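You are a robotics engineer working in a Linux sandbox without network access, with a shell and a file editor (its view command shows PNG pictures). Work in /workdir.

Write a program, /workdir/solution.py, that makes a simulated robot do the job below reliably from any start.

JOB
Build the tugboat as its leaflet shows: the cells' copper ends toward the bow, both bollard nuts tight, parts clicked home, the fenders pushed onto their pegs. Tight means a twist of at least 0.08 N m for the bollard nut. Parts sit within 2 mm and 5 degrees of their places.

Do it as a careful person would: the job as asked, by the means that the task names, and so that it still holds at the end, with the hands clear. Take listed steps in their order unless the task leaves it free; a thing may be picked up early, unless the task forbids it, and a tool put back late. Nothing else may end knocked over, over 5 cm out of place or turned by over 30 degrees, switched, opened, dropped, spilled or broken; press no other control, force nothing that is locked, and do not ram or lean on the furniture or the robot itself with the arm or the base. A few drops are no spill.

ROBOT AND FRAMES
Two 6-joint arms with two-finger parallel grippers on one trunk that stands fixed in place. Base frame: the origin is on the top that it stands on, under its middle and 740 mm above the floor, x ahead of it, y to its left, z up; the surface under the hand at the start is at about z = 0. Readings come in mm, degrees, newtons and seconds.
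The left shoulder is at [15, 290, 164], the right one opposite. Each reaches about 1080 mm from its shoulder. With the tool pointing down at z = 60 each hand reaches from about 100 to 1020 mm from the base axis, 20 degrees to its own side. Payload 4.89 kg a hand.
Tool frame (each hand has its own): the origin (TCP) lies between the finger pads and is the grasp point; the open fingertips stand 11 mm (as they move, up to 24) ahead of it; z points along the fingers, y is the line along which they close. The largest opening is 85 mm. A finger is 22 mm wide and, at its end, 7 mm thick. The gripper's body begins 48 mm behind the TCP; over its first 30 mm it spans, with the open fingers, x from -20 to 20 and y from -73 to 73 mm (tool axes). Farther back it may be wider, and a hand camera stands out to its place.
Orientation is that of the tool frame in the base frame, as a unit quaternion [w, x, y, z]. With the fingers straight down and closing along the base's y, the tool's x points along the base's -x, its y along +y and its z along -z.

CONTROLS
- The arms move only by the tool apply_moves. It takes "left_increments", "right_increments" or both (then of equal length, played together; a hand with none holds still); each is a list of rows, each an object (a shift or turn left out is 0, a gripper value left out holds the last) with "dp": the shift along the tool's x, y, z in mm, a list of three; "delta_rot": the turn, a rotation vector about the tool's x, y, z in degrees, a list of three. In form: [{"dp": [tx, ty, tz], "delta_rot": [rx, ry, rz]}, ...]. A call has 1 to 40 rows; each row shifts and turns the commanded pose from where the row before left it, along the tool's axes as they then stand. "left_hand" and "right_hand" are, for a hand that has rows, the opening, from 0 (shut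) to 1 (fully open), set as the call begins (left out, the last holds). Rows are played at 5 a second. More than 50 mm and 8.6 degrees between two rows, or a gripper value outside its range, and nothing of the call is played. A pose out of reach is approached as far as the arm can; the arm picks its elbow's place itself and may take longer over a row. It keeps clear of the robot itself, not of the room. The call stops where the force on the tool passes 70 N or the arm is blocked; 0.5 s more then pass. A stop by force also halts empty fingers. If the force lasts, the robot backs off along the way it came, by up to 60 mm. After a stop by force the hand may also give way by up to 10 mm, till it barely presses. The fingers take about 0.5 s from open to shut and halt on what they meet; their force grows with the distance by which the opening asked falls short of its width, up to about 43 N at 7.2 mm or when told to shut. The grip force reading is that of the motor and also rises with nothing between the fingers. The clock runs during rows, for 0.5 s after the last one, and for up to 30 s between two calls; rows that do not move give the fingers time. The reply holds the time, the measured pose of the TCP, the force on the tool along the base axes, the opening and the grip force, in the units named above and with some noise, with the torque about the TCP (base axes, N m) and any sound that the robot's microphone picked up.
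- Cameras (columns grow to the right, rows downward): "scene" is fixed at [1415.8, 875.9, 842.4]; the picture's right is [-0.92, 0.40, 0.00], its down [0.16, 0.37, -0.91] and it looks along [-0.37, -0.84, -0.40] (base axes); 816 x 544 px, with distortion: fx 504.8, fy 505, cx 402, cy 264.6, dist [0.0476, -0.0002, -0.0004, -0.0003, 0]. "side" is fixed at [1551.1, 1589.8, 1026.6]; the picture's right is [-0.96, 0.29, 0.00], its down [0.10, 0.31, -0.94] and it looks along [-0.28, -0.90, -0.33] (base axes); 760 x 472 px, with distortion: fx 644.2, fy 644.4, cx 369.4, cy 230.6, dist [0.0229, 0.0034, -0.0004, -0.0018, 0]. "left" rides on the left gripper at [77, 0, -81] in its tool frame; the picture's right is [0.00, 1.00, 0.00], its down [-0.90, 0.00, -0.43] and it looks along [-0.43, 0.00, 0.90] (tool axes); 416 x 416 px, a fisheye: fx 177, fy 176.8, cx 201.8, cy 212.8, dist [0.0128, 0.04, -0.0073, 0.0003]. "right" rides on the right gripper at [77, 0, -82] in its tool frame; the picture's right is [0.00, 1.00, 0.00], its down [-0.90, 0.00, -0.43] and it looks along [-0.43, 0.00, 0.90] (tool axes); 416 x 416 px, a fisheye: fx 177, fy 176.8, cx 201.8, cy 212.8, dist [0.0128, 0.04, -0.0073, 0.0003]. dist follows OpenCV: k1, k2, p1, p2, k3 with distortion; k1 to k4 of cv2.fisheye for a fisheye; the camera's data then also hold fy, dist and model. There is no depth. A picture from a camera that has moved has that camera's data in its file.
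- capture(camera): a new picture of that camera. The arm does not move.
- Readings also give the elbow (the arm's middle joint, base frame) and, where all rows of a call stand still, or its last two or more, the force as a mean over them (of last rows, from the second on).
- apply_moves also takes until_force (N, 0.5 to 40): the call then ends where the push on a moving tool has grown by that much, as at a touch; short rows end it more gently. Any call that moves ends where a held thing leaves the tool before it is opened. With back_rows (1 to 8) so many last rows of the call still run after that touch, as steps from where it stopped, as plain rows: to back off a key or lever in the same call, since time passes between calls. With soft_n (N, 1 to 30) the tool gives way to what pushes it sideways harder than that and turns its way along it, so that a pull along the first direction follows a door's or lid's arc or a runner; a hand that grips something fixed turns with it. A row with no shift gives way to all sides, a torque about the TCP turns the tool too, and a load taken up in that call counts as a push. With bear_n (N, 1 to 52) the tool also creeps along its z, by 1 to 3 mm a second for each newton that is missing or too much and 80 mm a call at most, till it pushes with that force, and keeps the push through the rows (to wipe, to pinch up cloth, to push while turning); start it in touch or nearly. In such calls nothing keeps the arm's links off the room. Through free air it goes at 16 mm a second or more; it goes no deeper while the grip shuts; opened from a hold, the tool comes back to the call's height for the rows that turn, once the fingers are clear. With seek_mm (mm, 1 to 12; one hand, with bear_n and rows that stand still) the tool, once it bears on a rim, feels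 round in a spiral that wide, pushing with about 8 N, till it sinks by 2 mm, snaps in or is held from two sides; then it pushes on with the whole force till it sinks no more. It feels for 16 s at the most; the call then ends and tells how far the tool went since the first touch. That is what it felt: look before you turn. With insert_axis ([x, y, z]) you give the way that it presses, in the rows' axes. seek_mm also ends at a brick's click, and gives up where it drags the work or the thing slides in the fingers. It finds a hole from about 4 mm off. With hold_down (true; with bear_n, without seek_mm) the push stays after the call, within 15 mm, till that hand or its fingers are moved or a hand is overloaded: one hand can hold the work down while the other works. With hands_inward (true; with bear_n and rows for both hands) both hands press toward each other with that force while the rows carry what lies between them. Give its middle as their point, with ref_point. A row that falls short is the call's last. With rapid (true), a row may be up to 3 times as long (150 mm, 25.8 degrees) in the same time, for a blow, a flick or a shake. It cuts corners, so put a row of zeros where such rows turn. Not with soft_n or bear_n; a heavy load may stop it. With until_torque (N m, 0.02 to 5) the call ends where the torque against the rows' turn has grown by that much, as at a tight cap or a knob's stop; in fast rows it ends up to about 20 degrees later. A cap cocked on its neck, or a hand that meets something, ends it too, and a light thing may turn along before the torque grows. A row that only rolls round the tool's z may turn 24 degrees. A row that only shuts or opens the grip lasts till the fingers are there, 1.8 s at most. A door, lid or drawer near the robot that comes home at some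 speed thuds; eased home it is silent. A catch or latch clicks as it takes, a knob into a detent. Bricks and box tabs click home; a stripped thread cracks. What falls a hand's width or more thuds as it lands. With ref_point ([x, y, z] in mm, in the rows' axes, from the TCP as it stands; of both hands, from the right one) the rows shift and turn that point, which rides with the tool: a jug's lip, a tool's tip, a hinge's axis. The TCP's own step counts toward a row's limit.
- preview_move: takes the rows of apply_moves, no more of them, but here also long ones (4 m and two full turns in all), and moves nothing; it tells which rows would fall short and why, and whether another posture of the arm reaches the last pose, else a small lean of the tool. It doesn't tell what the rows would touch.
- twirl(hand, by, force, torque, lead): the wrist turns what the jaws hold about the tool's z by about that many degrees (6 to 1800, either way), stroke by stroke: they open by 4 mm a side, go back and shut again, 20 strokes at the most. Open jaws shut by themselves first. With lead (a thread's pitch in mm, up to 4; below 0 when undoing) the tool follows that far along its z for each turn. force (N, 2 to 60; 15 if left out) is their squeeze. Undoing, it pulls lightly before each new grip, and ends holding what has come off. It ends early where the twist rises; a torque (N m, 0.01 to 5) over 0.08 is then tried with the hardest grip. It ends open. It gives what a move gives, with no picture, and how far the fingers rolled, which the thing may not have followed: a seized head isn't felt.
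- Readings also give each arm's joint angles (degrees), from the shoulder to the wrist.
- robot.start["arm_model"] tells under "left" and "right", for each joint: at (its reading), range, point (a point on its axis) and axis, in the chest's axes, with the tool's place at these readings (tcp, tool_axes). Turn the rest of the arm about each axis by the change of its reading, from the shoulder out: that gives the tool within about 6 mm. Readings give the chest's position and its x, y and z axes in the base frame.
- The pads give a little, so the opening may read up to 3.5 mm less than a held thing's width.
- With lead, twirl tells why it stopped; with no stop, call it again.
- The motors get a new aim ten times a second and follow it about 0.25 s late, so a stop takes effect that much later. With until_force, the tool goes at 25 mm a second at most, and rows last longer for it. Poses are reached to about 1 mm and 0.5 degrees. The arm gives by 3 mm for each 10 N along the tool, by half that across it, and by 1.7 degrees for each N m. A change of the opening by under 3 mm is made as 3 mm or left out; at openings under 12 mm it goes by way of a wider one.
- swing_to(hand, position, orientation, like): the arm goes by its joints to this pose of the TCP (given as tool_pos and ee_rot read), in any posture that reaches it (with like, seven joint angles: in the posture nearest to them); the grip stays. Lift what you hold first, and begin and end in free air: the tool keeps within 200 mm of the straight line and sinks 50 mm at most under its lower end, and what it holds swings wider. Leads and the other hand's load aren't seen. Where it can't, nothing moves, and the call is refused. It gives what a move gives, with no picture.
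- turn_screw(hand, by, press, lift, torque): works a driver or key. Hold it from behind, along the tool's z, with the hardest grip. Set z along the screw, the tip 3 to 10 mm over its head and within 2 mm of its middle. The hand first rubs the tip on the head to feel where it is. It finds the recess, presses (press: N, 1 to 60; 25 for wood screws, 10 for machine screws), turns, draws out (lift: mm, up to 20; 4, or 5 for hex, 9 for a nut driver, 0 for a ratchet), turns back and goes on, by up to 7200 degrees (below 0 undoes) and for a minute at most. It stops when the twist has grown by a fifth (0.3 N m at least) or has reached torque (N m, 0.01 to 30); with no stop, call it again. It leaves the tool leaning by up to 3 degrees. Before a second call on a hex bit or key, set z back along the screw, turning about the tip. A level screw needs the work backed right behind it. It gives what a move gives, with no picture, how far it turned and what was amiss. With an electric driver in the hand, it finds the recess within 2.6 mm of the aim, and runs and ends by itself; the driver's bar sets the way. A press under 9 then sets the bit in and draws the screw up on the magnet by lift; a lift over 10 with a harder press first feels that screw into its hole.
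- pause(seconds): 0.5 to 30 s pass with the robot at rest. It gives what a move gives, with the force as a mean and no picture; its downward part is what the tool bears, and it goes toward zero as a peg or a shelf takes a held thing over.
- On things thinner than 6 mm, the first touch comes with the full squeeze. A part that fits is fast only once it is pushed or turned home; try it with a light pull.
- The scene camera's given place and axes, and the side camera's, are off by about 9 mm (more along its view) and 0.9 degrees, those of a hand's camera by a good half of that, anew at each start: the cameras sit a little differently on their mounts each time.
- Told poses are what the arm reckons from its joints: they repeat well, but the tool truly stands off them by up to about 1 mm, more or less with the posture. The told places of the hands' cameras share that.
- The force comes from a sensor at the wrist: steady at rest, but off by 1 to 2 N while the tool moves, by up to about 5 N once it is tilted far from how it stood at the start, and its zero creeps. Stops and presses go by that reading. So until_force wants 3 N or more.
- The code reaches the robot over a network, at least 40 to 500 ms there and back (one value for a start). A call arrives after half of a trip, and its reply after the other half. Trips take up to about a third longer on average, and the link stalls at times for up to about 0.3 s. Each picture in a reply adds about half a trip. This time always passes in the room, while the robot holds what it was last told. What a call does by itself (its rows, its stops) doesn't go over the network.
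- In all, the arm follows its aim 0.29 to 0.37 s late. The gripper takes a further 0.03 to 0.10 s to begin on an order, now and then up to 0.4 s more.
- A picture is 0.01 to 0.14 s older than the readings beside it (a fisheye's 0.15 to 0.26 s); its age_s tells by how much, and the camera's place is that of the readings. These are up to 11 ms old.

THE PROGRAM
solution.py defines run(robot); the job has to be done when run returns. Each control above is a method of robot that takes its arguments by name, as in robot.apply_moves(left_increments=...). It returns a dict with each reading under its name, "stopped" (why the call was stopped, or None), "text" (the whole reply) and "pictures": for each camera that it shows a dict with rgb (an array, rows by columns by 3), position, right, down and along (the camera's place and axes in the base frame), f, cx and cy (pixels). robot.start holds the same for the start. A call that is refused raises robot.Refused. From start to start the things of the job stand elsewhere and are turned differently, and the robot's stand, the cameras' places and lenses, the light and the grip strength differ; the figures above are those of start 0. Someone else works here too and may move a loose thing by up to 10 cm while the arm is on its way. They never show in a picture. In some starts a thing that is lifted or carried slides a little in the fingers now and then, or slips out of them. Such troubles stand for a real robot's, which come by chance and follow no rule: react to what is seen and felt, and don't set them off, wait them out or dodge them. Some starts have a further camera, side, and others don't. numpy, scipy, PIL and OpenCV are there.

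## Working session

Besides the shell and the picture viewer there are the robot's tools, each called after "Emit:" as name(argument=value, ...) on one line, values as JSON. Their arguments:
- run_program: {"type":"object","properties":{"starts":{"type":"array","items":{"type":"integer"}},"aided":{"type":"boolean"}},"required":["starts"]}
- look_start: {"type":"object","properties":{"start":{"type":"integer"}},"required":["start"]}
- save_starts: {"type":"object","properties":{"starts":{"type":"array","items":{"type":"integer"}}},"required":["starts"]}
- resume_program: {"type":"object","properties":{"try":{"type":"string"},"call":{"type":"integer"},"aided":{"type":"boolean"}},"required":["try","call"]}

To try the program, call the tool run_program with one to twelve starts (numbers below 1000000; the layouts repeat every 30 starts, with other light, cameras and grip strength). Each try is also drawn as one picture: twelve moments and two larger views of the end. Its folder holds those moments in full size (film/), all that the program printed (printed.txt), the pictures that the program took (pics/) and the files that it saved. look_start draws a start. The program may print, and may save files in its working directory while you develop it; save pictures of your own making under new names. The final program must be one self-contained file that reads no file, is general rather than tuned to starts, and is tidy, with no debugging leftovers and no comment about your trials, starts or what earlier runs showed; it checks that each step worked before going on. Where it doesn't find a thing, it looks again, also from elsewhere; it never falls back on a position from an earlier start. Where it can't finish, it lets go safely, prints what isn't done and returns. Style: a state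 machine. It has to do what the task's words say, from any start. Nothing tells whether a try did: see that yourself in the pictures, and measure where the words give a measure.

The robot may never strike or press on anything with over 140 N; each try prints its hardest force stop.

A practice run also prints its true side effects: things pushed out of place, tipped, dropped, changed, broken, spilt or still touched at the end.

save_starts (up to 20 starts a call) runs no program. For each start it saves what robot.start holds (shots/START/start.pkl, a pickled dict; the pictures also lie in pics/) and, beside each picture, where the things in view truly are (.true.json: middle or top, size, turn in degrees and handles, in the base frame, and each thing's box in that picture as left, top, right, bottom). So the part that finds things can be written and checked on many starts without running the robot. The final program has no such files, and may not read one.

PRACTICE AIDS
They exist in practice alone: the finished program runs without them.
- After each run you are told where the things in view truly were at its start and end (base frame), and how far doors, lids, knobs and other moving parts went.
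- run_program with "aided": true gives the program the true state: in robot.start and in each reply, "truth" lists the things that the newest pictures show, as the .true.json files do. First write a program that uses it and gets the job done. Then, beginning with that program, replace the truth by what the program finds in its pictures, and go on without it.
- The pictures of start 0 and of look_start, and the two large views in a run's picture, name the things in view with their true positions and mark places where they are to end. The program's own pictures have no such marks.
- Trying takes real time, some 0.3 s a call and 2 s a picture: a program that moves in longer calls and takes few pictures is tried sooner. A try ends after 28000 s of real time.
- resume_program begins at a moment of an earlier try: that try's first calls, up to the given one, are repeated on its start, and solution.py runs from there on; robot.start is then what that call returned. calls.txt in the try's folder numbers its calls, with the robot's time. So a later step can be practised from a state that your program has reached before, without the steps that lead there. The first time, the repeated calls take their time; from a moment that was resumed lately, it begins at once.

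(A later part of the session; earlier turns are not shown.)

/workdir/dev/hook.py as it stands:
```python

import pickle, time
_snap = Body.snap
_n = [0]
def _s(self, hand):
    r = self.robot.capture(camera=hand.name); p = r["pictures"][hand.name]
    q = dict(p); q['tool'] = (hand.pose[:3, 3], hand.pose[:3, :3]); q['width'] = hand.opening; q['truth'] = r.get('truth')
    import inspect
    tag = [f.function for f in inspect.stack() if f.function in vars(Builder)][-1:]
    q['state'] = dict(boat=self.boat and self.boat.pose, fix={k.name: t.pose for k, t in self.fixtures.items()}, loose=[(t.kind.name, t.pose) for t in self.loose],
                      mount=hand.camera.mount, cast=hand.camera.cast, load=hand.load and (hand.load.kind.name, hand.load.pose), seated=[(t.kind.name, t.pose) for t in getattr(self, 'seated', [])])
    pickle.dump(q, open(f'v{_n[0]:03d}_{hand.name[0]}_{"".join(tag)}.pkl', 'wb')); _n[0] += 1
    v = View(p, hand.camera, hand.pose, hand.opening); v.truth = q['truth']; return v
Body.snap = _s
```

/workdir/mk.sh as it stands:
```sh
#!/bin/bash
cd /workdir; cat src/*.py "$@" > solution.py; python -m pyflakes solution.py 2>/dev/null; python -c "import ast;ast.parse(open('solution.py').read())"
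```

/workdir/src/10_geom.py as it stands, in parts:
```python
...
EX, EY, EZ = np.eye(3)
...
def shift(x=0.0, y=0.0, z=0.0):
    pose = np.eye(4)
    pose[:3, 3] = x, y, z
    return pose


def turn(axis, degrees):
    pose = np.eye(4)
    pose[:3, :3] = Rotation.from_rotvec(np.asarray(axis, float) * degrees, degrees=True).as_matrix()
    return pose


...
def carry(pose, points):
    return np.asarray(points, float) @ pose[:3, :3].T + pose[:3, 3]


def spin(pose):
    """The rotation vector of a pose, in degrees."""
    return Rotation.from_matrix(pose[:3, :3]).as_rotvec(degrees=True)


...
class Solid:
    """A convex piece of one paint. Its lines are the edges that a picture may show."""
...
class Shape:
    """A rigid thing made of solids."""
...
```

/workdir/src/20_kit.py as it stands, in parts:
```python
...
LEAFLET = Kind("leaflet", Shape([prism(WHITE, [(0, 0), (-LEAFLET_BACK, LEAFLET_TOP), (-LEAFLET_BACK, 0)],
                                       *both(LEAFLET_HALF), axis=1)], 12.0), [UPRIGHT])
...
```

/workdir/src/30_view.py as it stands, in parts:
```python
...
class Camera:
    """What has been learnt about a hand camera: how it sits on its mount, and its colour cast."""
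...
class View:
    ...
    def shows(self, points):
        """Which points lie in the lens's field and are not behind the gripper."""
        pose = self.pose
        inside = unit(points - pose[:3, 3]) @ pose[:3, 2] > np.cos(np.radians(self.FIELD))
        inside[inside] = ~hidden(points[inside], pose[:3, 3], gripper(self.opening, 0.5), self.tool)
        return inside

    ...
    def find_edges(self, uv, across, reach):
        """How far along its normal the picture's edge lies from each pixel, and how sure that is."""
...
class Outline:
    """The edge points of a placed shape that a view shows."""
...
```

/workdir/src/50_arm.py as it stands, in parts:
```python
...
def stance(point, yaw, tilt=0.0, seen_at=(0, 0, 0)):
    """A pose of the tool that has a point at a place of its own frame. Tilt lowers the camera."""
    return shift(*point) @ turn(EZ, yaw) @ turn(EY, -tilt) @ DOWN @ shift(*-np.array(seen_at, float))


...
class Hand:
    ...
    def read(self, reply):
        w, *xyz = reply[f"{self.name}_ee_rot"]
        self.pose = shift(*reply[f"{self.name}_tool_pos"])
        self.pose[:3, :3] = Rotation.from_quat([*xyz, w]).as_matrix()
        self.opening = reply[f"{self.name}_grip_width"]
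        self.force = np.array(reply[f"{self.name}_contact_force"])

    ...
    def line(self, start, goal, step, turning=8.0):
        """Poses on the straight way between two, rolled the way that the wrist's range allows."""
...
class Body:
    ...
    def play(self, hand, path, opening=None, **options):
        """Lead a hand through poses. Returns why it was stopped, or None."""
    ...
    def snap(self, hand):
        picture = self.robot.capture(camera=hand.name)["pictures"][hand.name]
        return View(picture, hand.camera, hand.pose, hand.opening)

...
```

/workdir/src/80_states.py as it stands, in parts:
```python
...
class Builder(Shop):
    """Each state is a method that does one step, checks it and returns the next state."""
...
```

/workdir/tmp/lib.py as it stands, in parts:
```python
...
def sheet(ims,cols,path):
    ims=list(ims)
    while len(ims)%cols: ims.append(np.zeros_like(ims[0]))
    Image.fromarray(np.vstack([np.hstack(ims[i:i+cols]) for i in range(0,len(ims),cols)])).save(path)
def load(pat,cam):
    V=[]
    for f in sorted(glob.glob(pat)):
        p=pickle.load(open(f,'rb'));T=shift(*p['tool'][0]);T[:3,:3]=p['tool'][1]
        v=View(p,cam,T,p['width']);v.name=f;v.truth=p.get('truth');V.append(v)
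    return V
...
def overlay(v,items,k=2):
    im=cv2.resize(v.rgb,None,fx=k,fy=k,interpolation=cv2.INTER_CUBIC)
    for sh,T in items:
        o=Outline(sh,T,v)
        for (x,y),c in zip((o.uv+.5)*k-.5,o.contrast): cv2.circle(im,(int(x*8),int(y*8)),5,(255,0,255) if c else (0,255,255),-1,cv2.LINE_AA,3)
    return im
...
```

```bash
cd /workdir && sed -n 20,34p tmp/ps.log; grep -n -i "leant\|touch" runs/008_start15/calls.txt | cut -c1-220 | head; tail -3 runs/008_start15/calls.txt | cut -c1-300; ls runs/008_start15 | tr '\n' ' '; cat > tmp/a.py <<'E'
exec(open('tmp/lib.py').read())
ims=[]
for s in (0,15):
    fs=sorted(glob.glob(f'runs/008_start{s}/v*.pkl'));st=pickle.load(open(fs[-1],'rb'))['state']
    print({k:(p[:2,3],spin(p)[2].round(1)) for k,p in st['fix'].items()})
    cam={h:Camera(pickle.load(open([f for f in fs if f'_{h}_' in f][-1],'rb'))['state']['mount']) for h in 'lr'}
    for f in [fs[1],fs[2]]+[[f for f in fs if f'_{h}_cal' in f][-1] for h in 'lr']:
        v=load(f,cam[f.split('_')[-2]])[0];ims.append(overlay(v,[(LEAFLET.shape,st['fix']['leaflet'])],1))
sheet(ims,4,'tmp/a.png')
E
python tmp/a.py
```

```text
  RSS %CPU CMD

  RSS %CPU CMD

  RSS %CPU CMD
77 117.1 s capture
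78 118.6 s apply_moves
79 118.6 s capture
calls.txt film film.png pics printed.txt solution.py v000_l_find_hull.pkl v001_l_find_hull.pkl v002_l_find_hull.pkl v003_l_calibrate.pkl v004_l_calibrate.pkl v005_l_calibrate.pkl v006_l_calibrate.pkl v007_l_calibrate.pkl v008_l_calibrate.pkl v009_l_calibrate.pkl v010_l_calibrate.pkl v011_r_calibrate.pkl v012_r_calibrate.pkl v013_r_calibrate.pkl v014_r_calibrate.pkl v015_r_calibrate.pkl v016_r_calibrate.pkl v017_r_calibrate.pkl v018_r_survey.pkl v019_r_survey.pkl v020_r_survey.pkl v021_l_survey.pkl v022_l_survey.pkl v023_l_survey.pkl v024_l_survey.pkl v025_l_survey.pkl v026_l_survey.pkl v027_l_survey.pkl v028_l_survey.pkl v029_l_survey.pkl {'mat': (array([ 521.04, -110.73]), np.float64(-0.2)), 'bench': (array([ 725.01, -109.93]), np.float64(0.1)), 'leaflet': (array([329.13, -98.27]), np.float64(2.0))}Traceback (most recent call last):
  File "/workdir/tmp/a.py", line 8, in <module>
    v=load(f,cam[f.split('_')[-2]])[0];ims.append(overlay(v,[(LEAFLET.shape,st['fix']['leaflet'])],1))
             ~~~^^^^^^^^^^^^^^^^^^
KeyError: 'find'
```

View /workdir/tmp/a.png

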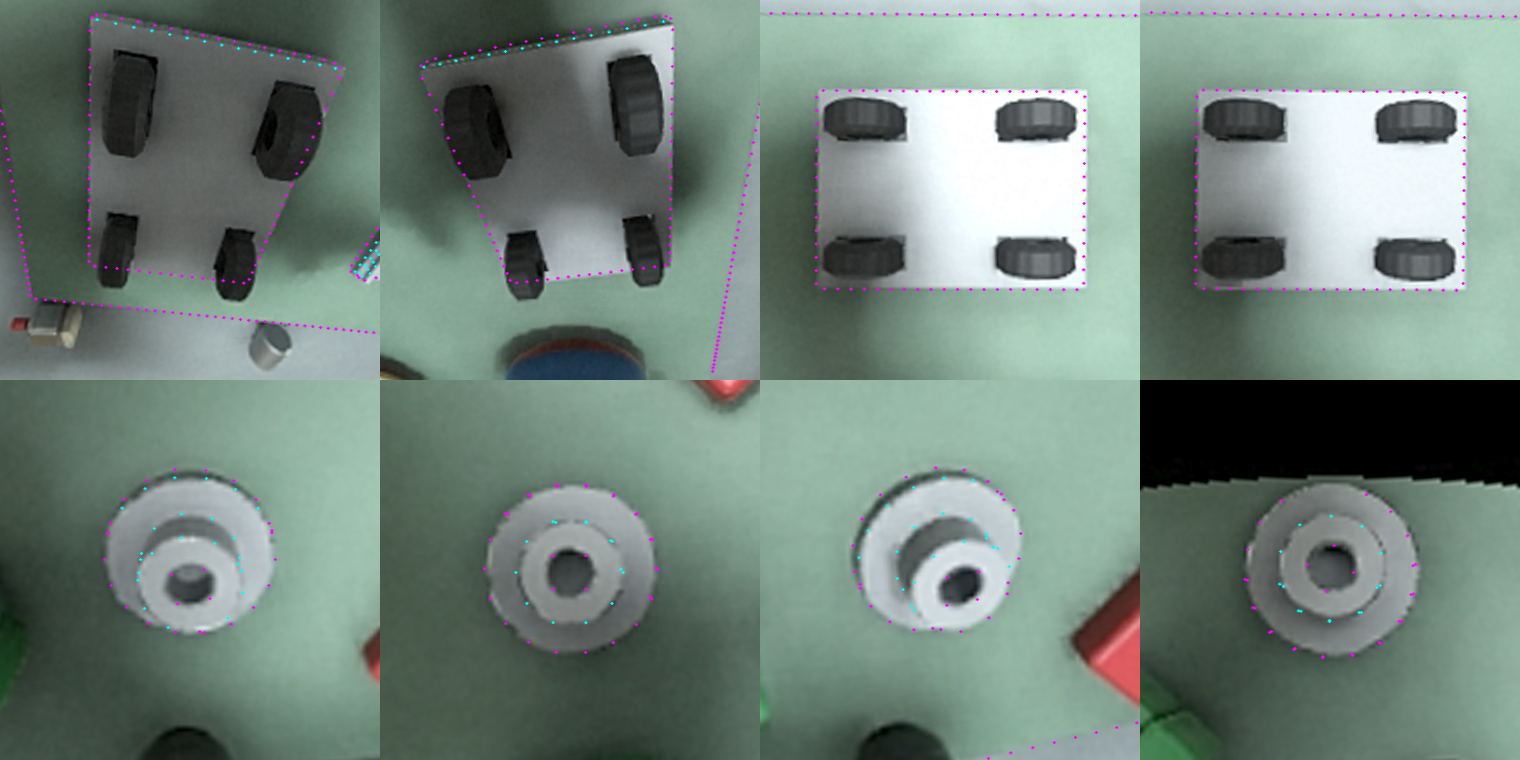

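View /workdir/runs/008_start15/film.png

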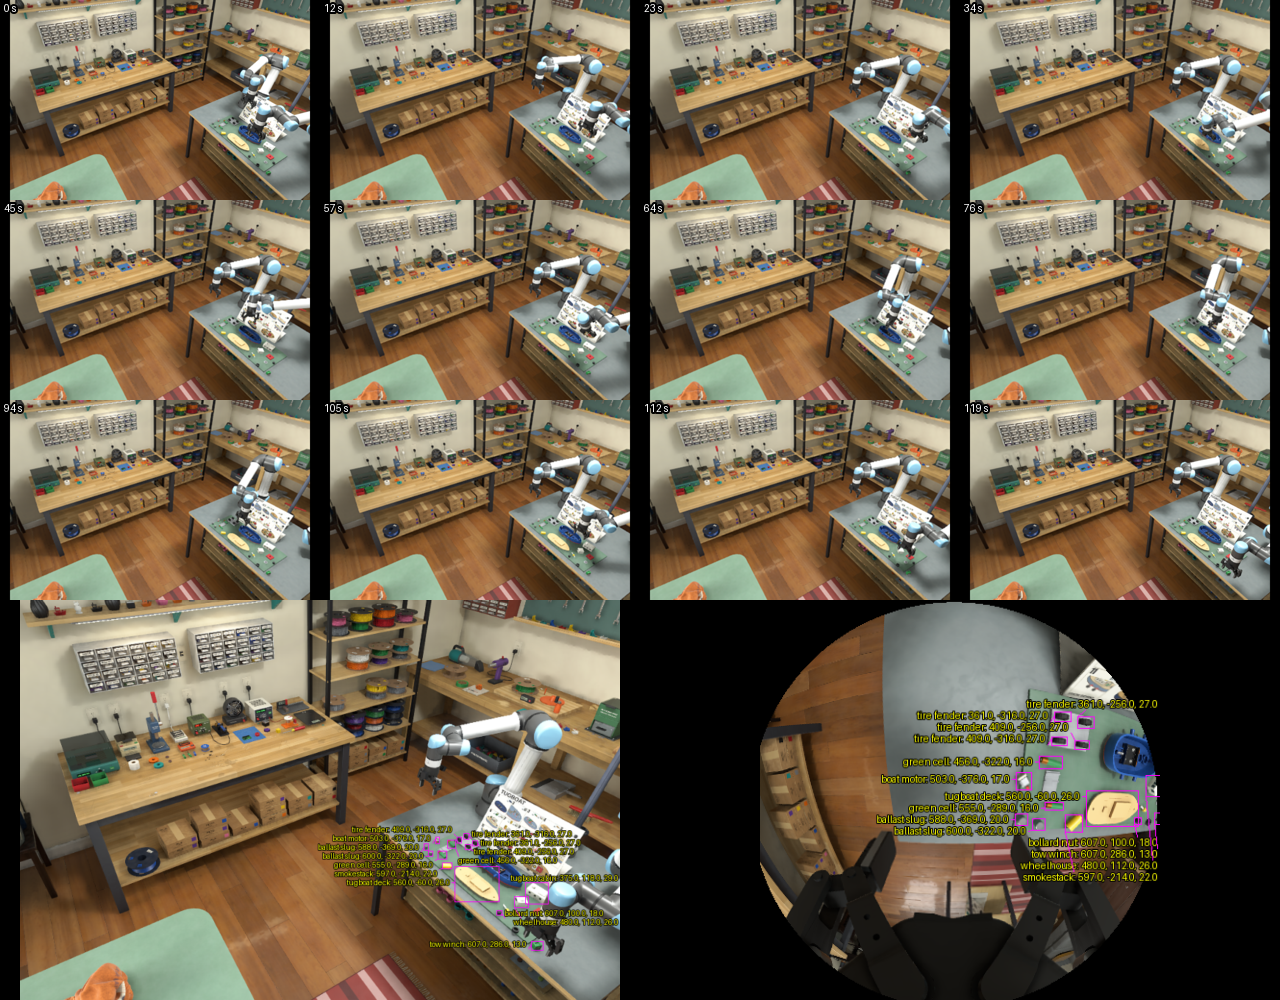

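```bash
cd /workdir && cat >> tmp/lib.py <<'E'
def run_views(d,pat='*'):
    fs=sorted(glob.glob(f'runs/{d}/v*.pkl'));cam={}
    for h in 'lr':
        g=[f for f in fs if os.path.basename(f)[5]==h]
        st=pickle.load(open(g[-1],'rb'))['state'];cam[h]=Camera(st['mount'],st['cast'])
    V=[]
    for f in sorted(glob.glob(f'runs/{d}/v{pat}.pkl')):
        v=load(f,cam[os.path.basename(f)[5]])[0];v.state=pickle.load(open(f,'rb'))['state'];v.name=os.path.basename(f)[:-4];V.append(v)
    return V
E
cat > tmp/a.py <<'E'
exec(open('tmp/lib.py').read())
ims=[]
for s in (0,15):
    V=run_views(f'008_start{s}');st=V[-1].state
    print({k:(p[:2,3],spin(p)[2].round(1)) for k,p in st['fix'].items()})
    for v in [V[1]]+[[v for v in V if f'_{h}_cal' in v.name][-1] for h in 'lr']:
        ims.append(cv2.resize(overlay(v,[(LEAFLET.shape,st['fix']['leaflet'])],2),(620,620),interpolation=cv2.INTER_AREA))
sheet(ims,3,'tmp/a.png')
E
python tmp/a.py
```

```text
{'mat': (array([ 521.04, -110.73]), np.float64(-0.2)), 'bench': (array([ 725.01, -109.93]), np.float64(0.1)), 'leaflet': (array([329.13, -98.27]), np.float64(2.0))}
{'mat': (array([469.55, -62.23]), np.float64(-0.2)), 'bench': (array([671.24, -58.65]), np.float64(0.1)), 'leaflet': (array([ 293.51, -106.87]), np.float64(4.8))}
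```

View /workdir/tmp/a.png

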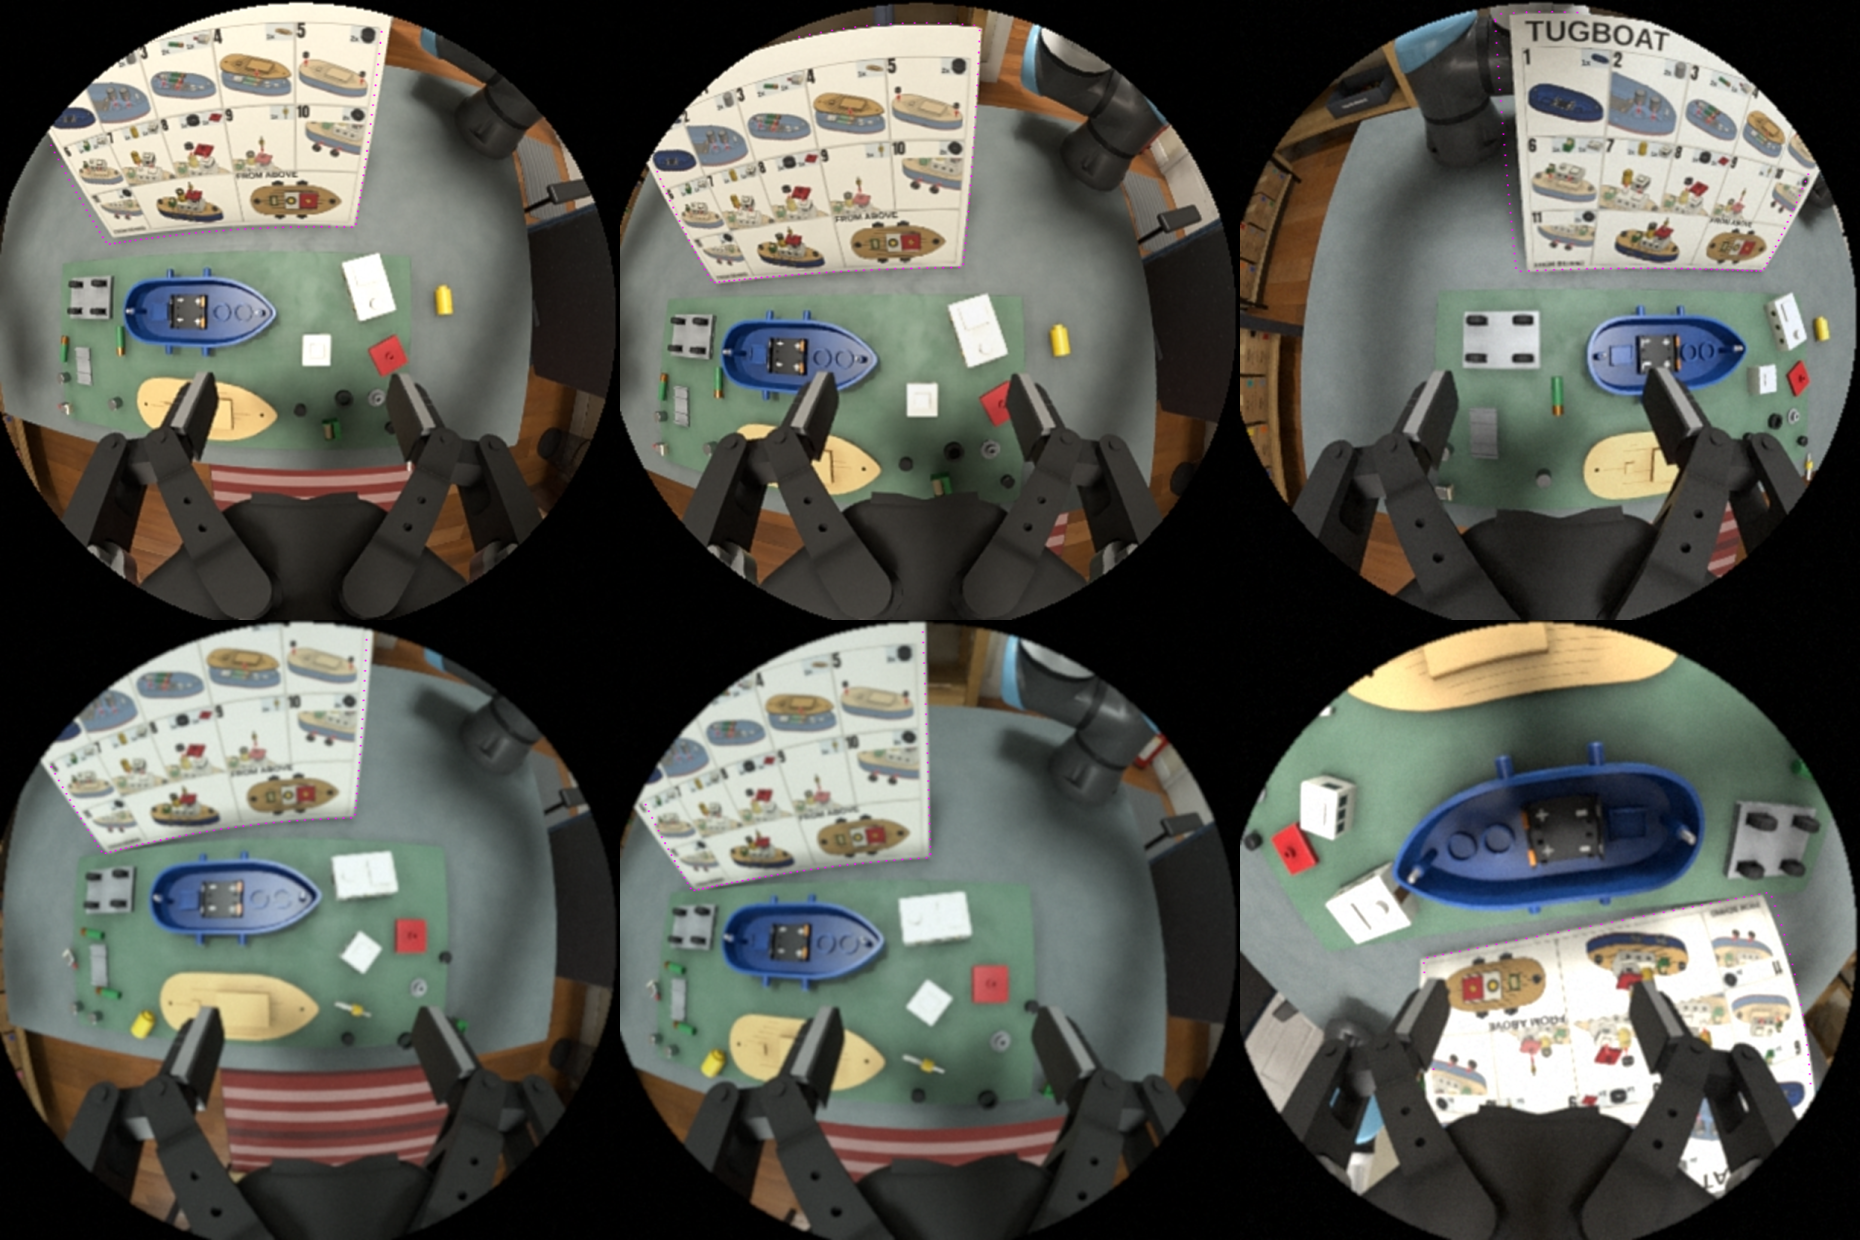

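```bash
cd /workdir && grep -i -n "leant\|leaflet" runs/00*/printed.txt | cut -c1-330 | head -5; cat > tmp/a.py <<'E'
exec(open('tmp/lib.py').read())
def board(hw,slope,L,z0):
    c,s=np.cos(np.radians(slope)),np.sin(np.radians(slope))
    P=np.array([(0,-hw,z0),(0,hw,z0),(-L*c,hw,z0+L*s),(-L*c,-hw,z0+L*s)])
    return Shape([Solid(WHITE,np.vstack([P,P-[.3,0,.3]]),[np.vstack([P,P[:1]])])],5.)
ims=[]
for s in (0,15):
    V=run_views(f'008_start{s}');T0=V[-1].state['fix']['leaflet']
    for nm,W in(('all',V),('first',V[:3])):
        def mk(x): return board(*x[3:]),shift(x[0],x[1])@turn(EZ,x[2])
        x=np.array([T0[0,3],T0[1,3],spin(T0)[2],215,55,311,2.]) if nm=='all' else x
        for reach in (10,8,6,4,3,2,2):
            sh,T=mk(x);A=[];b=[]
            for v in W:
                o=Outline(sh,T,v);e,w=v.find_edges(o.uv,o.across,reach);w=w/(1+(e/(.3*reach))**2)
                # param jacobian through bilinear coordinates on the board
                C=carry(T,sh.solids[0].corners[:4]);ab=np.linalg.lstsq(np.column_stack([C[1]-C[0],C[3]-C[0]]),(o.points-C[0]).T,rcond=None)[0].T
                J=[]
                for k in range(7):
                    y=x.copy();y[k]+=.1;s2,T2=mk(y);D=carry(T2,s2.solids[0].corners[:4]);Q=D[0]+ab[:,:1]*(D[1]-D[0])+ab[:,1:]*(D[3]-D[0])
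                    J.append(np.einsum('ni,nij,nj->n',o.across,o.flow,(Q-o.points)/.1))
                A.append(np.array(J).T*np.sqrt(w)[:,None]);b.append(e*np.sqrt(w))
            A=np.vstack(A);b=np.concatenate(b);x=x+np.linalg.solve(A.T@A+np.diag([.01]*3+[.01 if nm=='all' else 1e6]*4),A.T@b)
        print(s,nm,x,carry(mk(x)[1],mk(x)[0].solids[0].corners[2:4]).ravel())
        if nm=='all': ims+=[overlay(v,[mk(x)],1) for v in V if v.shows(carry(mk(x)[1],mk(x)[0].solids[0].corners[2:4])).any()][:4]
sheet(ims,4,'tmp/a.png')
E
python tmp/a.py
```

```text
runs/004_start13/printed.txt:64:move  err [-5.9  2.6 13.4] 2.96 | t 179.8 p [596.1, 282.6, 98.4] F [0.6, 0.0, 0.1] T [0.01, 0.12, 0.02] w 85.2 g 0.2 stop stopped in row 12 (right hand): the arm was blocked (upper arm on something outside); the commanded pose is now the measured one {'the right upper arm leant on something, up to
runs/004_start13/printed.txt:66:move  err [16.1 10.1 29.2] 22.16 | t 183.4 p [547.3, 254.7, 114.2] F [1.6, 0.3, 0.3] T [-0.06, 0.24, -0.06] w 85.2 g 0.1 stop stopped in row 11 (right hand): the arm was blocked (upper arm on something outside); the commanded pose is now the measured one {'the right upper arm leant on something, u
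runs/004_start13/printed.txt:74:move  err [-31.2  15.3  16.1] 32.8 | t 206.1 p [635.8, 295.3, 101.1] F [0.6, 0.0, 0.3] T [0.0, 0.09, 0.02] w 85.2 g 0.1 stop stopped in row 9 (right hand): the arm was blocked (upper arm on something outside); the commanded pose is now the measured one {'the right upper arm leant on something, up 
runs/004_start13/printed.txt:76:move  err [17.8 20.4 30.1] 48.18 | t 209.8 p [614.0, 265.0, 115.1] F [1.1, 1.1, 0.4] T [-0.15, 0.17, -0.02] w 85.2 g 0.1 stop stopped in row 11 (right hand): the arm was blocked (upper arm on something outside); the commanded pose is now the measured one {'the right upper arm leant on something, u
runs/004_start13/printed.txt:80:move  err [-42.9  20.6  17.8] 44.29 | t 218.3 p [667.1, 282.6, 102.8] F [-0.4, 1.3, 0.5] T [-0.16, -0.07, -0.03] w 85.2 g 0.0 stop stopped in row 8 (right hand): the arm was blocked (upper arm on something outside); the commanded pose is now the measured one {'the right upper arm leant on somethin
0 all [331.03 -91.34   2.46 210.49  59.91 300.09   5.04] [ 171.68  112.49  264.69  189.76 -308.09  264.69]
0 first [324.07 -91.19   0.74 210.49  59.91 300.09   5.04] [ 170.93  117.34  264.69  176.35 -303.6   264.69]
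15 all [297.03 -98.62   5.06 211.04  61.41 311.     5.82] [ 130.17   98.48  278.89  167.37 -321.96  278.89]
15 first [295.76 -99.15   5.38 211.04  61.41 311.     5.82] [ 127.81   97.01  278.89  167.35 -323.21  278.89]
```

View /workdir/tmp/a.png

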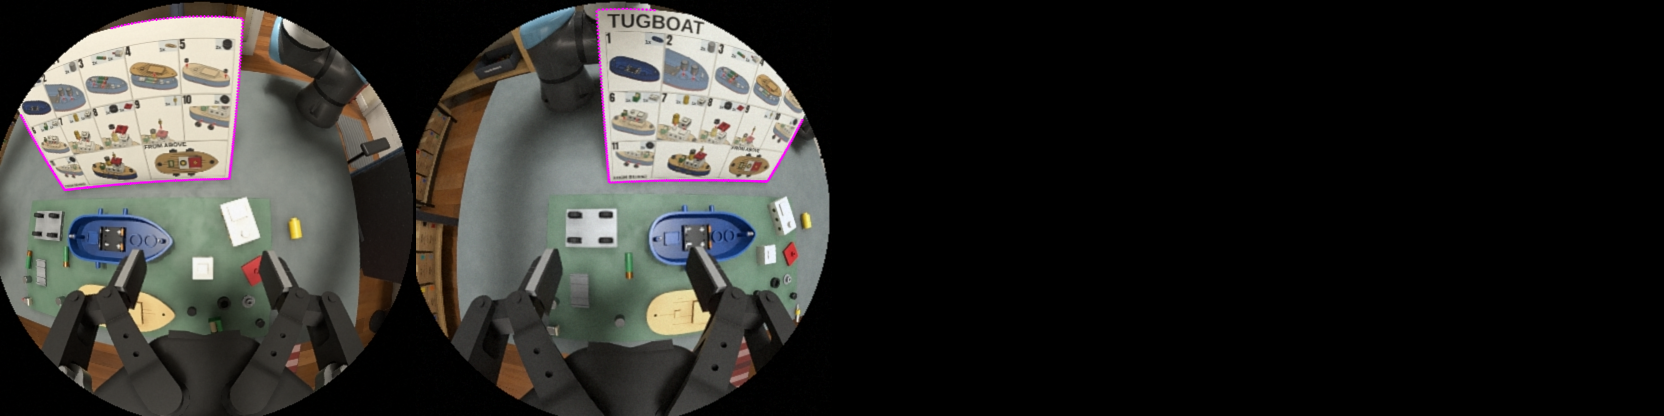

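```bash
cd /workdir && cat > dev/t1.py <<'E'

def run(robot):
    import os
    b = Builder(robot); n = int(''.join(c for c in os.getcwd().split('start')[-1] if c.isdigit()) or 0) // 30
    print(os.getcwd(), n)
    _note = b.note
    def note(r):
        x = [k + ' ' + str(v) for k, v in r.items() if 'leant' in k or 'touch' in k]
        if x or r['stopped']: print(x, r['stopped'], r['right_tool_pos'])
        b.last = r
        return _note(r)
    b.note = note
    if n == 0: return
    def go(h, T, step=40): return b.play(h, h.line(h.pose, T, step) + [T])
    R, L = b.right, b.left
    go(L, stance((480, 400, 330), 0))
    if n == 1: go(R, stance((480, -520, 250), 0))
    if n == 2: go(R, stance((600, -322, 250), 0)); go(R, stance((600, -322, 60), 0), 15)
    if n == 3:
        for T in (stance((350, -480, 330), 0), stance((200, -620, 250), -90, 0) @ turn(EY, 0), stance((330, -560, 120), 90, 25), stance((380, -500, 200), 130, 25)):
            go(R, T); b.snap(R)
        go(R, stance((380, -400, 330), 0))
    print(b.last['right_joint angles'])
E
./mk.sh dev/hook.py dev/t1.py
```

```text
(no output)
```

Emit:
run_program(starts=[15,45,75,105], aided=true)

```text
start 15: the program ran to its end; ended at 0 s after 0 calls; force stops 0; side effects: none; picture: runs/009_start15/film.png
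truly, at the start (base frame, mm): ballast slug middle [600.0, -322.0, 20.0], turned 90.0 degrees; ballast slug middle [588.0, -369.0, 20.0], turned -49.0 degrees; tugboat deck middle [560.0, -60.0, 26.0], turned 90.0 degrees; tire fender middle [409.0, -316.0, 27.0], turned 90.0 degrees; tire fender middle [409.0, -256.0, 27.0], turned 90.0 degrees; tire fender middle [361.0, -316.0, 27.0], turned 90.0 degrees; tire fender middle [361.0, -256.0, 27.0], turned 90.0 degrees; boat motor middle [502.0, -376.0, 17.0], turned -142.0 degrees; green cell middle [557.0, -289.0, 16.0], turned -96.0 degrees; green cell middle [458.0, -322.0, 16.0], turned -99.0 degrees; bollard nut middle [490.0, 249.0, 18.0], turned 17.0 degrees; bollard nut middle [607.0, 100.0, 18.0], turned -161.0 degrees; tugboat cabin middle [375.0, 118.0, 29.0], turned 98.0 degrees; tow winch middle [607.0, 286.0, 13.0], turned 72.0 degrees; wheelhouse middle [480.0, 112.0, 26.0], turned -126.0 degrees; smokestack middle [598.0, -212.0, 22.0], turned 162.0 degrees
truly, at the end (base frame, mm): ballast slug middle [600.0, -322.0, 20.0], turned 90.0 degrees; ballast slug middle [588.0, -369.0, 20.0], turned -49.0 degrees; tugboat deck middle [560.0, -60.0, 26.0], turned 90.0 degrees; tire fender middle [409.0, -316.0, 27.0], turned 90.0 degrees; tire fender middle [409.0, -256.0, 27.0], turned 90.0 degrees; tire fender middle [361.0, -316.0, 27.0], turned 90.0 degrees; tire fender middle [361.0, -256.0, 27.0], turned 90.0 degrees; boat motor middle [502.0, -376.0, 17.0], turned -142.0 degrees; green cell middle [557.0, -289.0, 16.0], turned -96.0 degrees; green cell middle [458.0, -322.0, 16.0], turned -99.0 degrees; bollard nut middle [490.0, 249.0, 18.0], turned 17.0 degrees; bollard nut middle [607.0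, 100.0, 18.0], turned -161.0 degrees; tugboat cabin middle [375.0, 118.0, 29.0], turned 98.0 degrees; tow winch middle [607.0, 286.0, 13.0], turned 72.0 degrees; wheelhouse middle [480.0, 112.0, 26.0], turned -126.0 degrees; smokestack middle [598.0, -212.0, 22.0], turned 162.0 degrees
/workdir/runs/009_start15 0

start 45: the program ran to its end; ended at 6 s after 2 calls; force stops 0; side effects: tug leaflet is still touched; picture: runs/009_start45/film.png
truly, at the start (base frame, mm): ballast slug middle [600.0, -322.0, 20.0], turned 90.0 degrees; ballast slug middle [588.0, -369.0, 20.0], turned -49.0 degrees; tugboat deck middle [560.0, -60.0, 26.0], turned 90.0 degrees; tire fender middle [409.0, -316.0, 27.0], turned 90.0 degrees; tire fender middle [409.0, -256.0, 27.0], turned 90.0 degrees; tire fender middle [361.0, -316.0, 27.0], turned 90.0 degrees; tire fender middle [361.0, -256.0, 27.0], turned 90.0 degrees; boat motor middle [502.0, -376.0, 17.0], turned -142.0 degrees; green cell middle [557.0, -289.0, 16.0], turned -96.0 degrees; green cell middle [458.0, -322.0, 16.0], turned -99.0 degrees; bollard nut middle [490.0, 249.0, 18.0], turned 17.0 degrees; bollard nut middle [607.0, 100.0, 18.0], turned -161.0 degrees; tugboat cabin middle [375.0, 118.0, 29.0], turned 98.0 degrees; tow winch middle [607.0, 286.0, 13.0], turned 72.0 degrees; wheelhouse middle [480.0, 112.0, 26.0], turned -126.0 degrees; smokestack middle [598.0, -212.0, 22.0], turned 162.0 degrees
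truly, at the end (base frame, mm): ballast slug middle [600.0, -322.0, 20.0], turned 90.0 degrees; ballast slug middle [588.0, -369.0, 20.0], turned -49.0 degrees; tugboat deck middle [560.0, -60.0, 26.0], turned 90.0 degrees; tire fender middle [409.0, -316.0, 27.0], turned 90.0 degrees; tire fender middle [409.0, -256.0, 27.0], turned 90.0 degrees; tire fender middle [361.0, -316.0, 27.0], turned 90.0 degrees; tire fender middle [361.0, -256.0, 27.0], turned 90.0 degrees; boat motor middle [502.0, -376.0, 17.0], turned -142.0 degrees; green cell middle [555.0, -289.0, 16.0], turned -96.0 degrees; green cell middle [456.0, -322.0, 16.0], turned -99.0 degrees; bollard nut middle [490.0, 249.0, 18.0], turned 17.0 degrees; bollard nut middle [607.0, 100.0, 18.0], turned -161.0 degrees; tugboat cabin middle [375.0, 118.0, 29.0], turned 98.0 degrees; tow winch middle [607.0, 286.0, 13.0], turned 72.0 degrees; wheelhouse middle [480.0, 112.0, 26.0], turned -126.0 degrees; smokestack middle [597.0, -214.0, 22.0], turned -128.0 degrees
/workdir/runs/009_start45 1
['the right upper arm leant on something, up to 5 N '] None [479.6, -520.8, 250.3]
[-31.6, -9.6, 0.0, 112.9, 103.3, 90.0, -31.6]

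start 75: the program ran to its end; ended at 8 s after 3 calls; force stops 0; side effects: tug leaflet is still touched; picture: runs/009_start75/film.png
truly, at the start (base frame, mm): ballast slug middle [600.0, -322.0, 20.0], turned 90.0 degrees; ballast slug middle [588.0, -369.0, 20.0], turned -49.0 degrees; tugboat deck middle [560.0, -60.0, 26.0], turned 90.0 degrees; tire fender middle [409.0, -316.0, 27.0], turned 90.0 degrees; tire fender middle [409.0, -256.0, 27.0], turned 90.0 degrees; tire fender middle [361.0, -316.0, 27.0], turned 90.0 degrees; tire fender middle [361.0, -256.0, 27.0], turned 90.0 degrees; boat motor middle [502.0, -376.0, 17.0], turned -142.0 degrees; green cell middle [557.0, -289.0, 16.0], turned -96.0 degrees; green cell middle [458.0, -322.0, 16.0], turned -99.0 degrees; bollard nut middle [490.0, 249.0, 18.0], turned 17.0 degrees; bollard nut middle [607.0, 100.0, 18.0], turned -161.0 degrees; tugboat cabin middle [375.0, 118.0, 29.0], turned 98.0 degrees; tow winch middle [607.0, 286.0, 13.0], turned 72.0 degrees; wheelhouse middle [480.0, 112.0, 26.0], turned -126.0 degrees; smokestack middle [598.0, -212.0, 22.0], turned 162.0 degrees
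truly, at the end (base frame, mm): ballast slug middle [600.0, -322.0, 20.0], turned 90.0 degrees; ballast slug middle [588.0, -369.0, 20.0], turned -49.0 degrees; tugboat deck middle [560.0, -60.0, 26.0], turned 90.0 degrees; tire fender middle [409.0, -316.0, 27.0], turned 90.0 degrees; tire fender middle [409.0, -256.0, 27.0], turned 90.0 degrees; tire fender middle [361.0, -316.0, 27.0], turned 90.0 degrees; tire fender middle [361.0, -256.0, 27.0], turned 90.0 degrees; boat motor middle [502.0, -376.0, 17.0], turned -142.0 degrees; green cell middle [555.0, -289.0, 16.0], turned -96.0 degrees; green cell middle [456.0, -322.0, 16.0], turned -99.0 degrees; bollard nut middle [490.0, 249.0, 18.0], turned 17.0 degrees; bollard nut middle [607.0, 100.0, 18.0], turned -161.0 degrees; tugboat cabin middle [375.0, 118.0, 29.0], turned 98.0 degrees; tow winch middle [607.0, 286.0, 13.0], turned 72.0 degrees; wheelhouse middle [480.0, 112.0, 26.0], turned -126.0 degrees; smokestack middle [597.0, -214.0, 22.0], turned -128.0 degrees
/workdir/runs/009_start75 2
[-3.8, 19.4, 0.0, 112.8, 132.3, 90.1, -3.4]

start 105: the program ran to its end; ended at 21 s after 10 calls; force stops 0; side effects: none; picture: runs/009_start105/film.png
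truly, at the start (base frame, mm): ballast slug middle [600.0, -322.0, 20.0], turned 90.0 degrees; ballast slug middle [588.0, -369.0, 20.0], turned -49.0 degrees; tugboat deck middle [560.0, -60.0, 26.0], turned 90.0 degrees; tire fender middle [409.0, -316.0, 27.0], turned 90.0 degrees; tire fender middle [409.0, -256.0, 27.0], turned 90.0 degrees; tire fender middle [361.0, -316.0, 27.0], turned 90.0 degrees; tire fender middle [361.0, -256.0, 27.0], turned 90.0 degrees; boat motor middle [502.0, -376.0, 17.0], turned -142.0 degrees; green cell middle [557.0, -289.0, 16.0], turned -96.0 degrees; green cell middle [458.0, -322.0, 16.0], turned -99.0 degrees; bollard nut middle [490.0, 249.0, 18.0], turned 17.0 degrees; bollard nut middle [607.0, 100.0, 18.0], turned -161.0 degrees; tugboat cabin middle [375.0, 118.0, 29.0], turned 98.0 degrees; tow winch middle [607.0, 286.0, 13.0], turned 72.0 degrees; wheelhouse middle [480.0, 112.0, 26.0], turned -126.0 degrees; smokestack middle [598.0, -212.0, 22.0], turned 162.0 degrees
truly, at the end (base frame, mm): ballast slug middle [600.0, -322.0, 20.0], turned 90.0 degrees; ballast slug middle [588.0, -369.0, 20.0], turned -49.0 degrees; tugboat deck middle [560.0, -60.0, 26.0], turned 90.0 degrees; tire fender middle [409.0, -316.0, 27.0], turned 90.0 degrees; tire fender middle [409.0, -256.0, 27.0], turned 90.0 degrees; tire fender middle [361.0, -316.0, 27.0], turned 90.0 degrees; tire fender middle [361.0, -256.0, 27.0], turned 90.0 degrees; boat motor middle [503.0, -376.0, 17.0], turned -142.0 degrees; green cell middle [555.0, -289.0, 16.0], turned -96.0 degrees; green cell middle [456.0, -322.0, 16.0], turned -99.0 degrees; bollard nut middle [490.0, 249.0, 18.0], turned 17.0 degrees; bollard nut middle [607.0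, 100.0, 18.0], turned -161.0 degrees; tugboat cabin middle [375.0, 118.0, 29.0], turned 98.0 degrees; tow winch middle [607.0, 286.0, 13.0], turned 72.0 degrees; wheelhouse middle [480.0, 112.0, 26.0], turned -126.0 degrees; smokestack middle [597.0, -214.0, 22.0], turned -128.0 degrees
/workdir/runs/009_start105 3
['the right upper arm leant on something, up to 6 N '] None [379.0, -499.3, 200.0]
[-21.2, -27.6, 0.0, 112.8, 85.0, 89.9, -21.1]
```

```bash
cd /workdir && cat > tmp/a.py <<'E'
exec(open('tmp/lib.py').read())
m=run_views('008_start15','029*')[0].state;T=shift(294,-98.6)@turn(EZ,5.1)
V=load('runs/009_start105/v*.pkl',Camera())
sheet([cv2.resize(v.rgb,None,fx=1.1,fy=1.1) for v in V],4,'tmp/a.png')
E
python tmp/a.py
```

```text
(no output)
```

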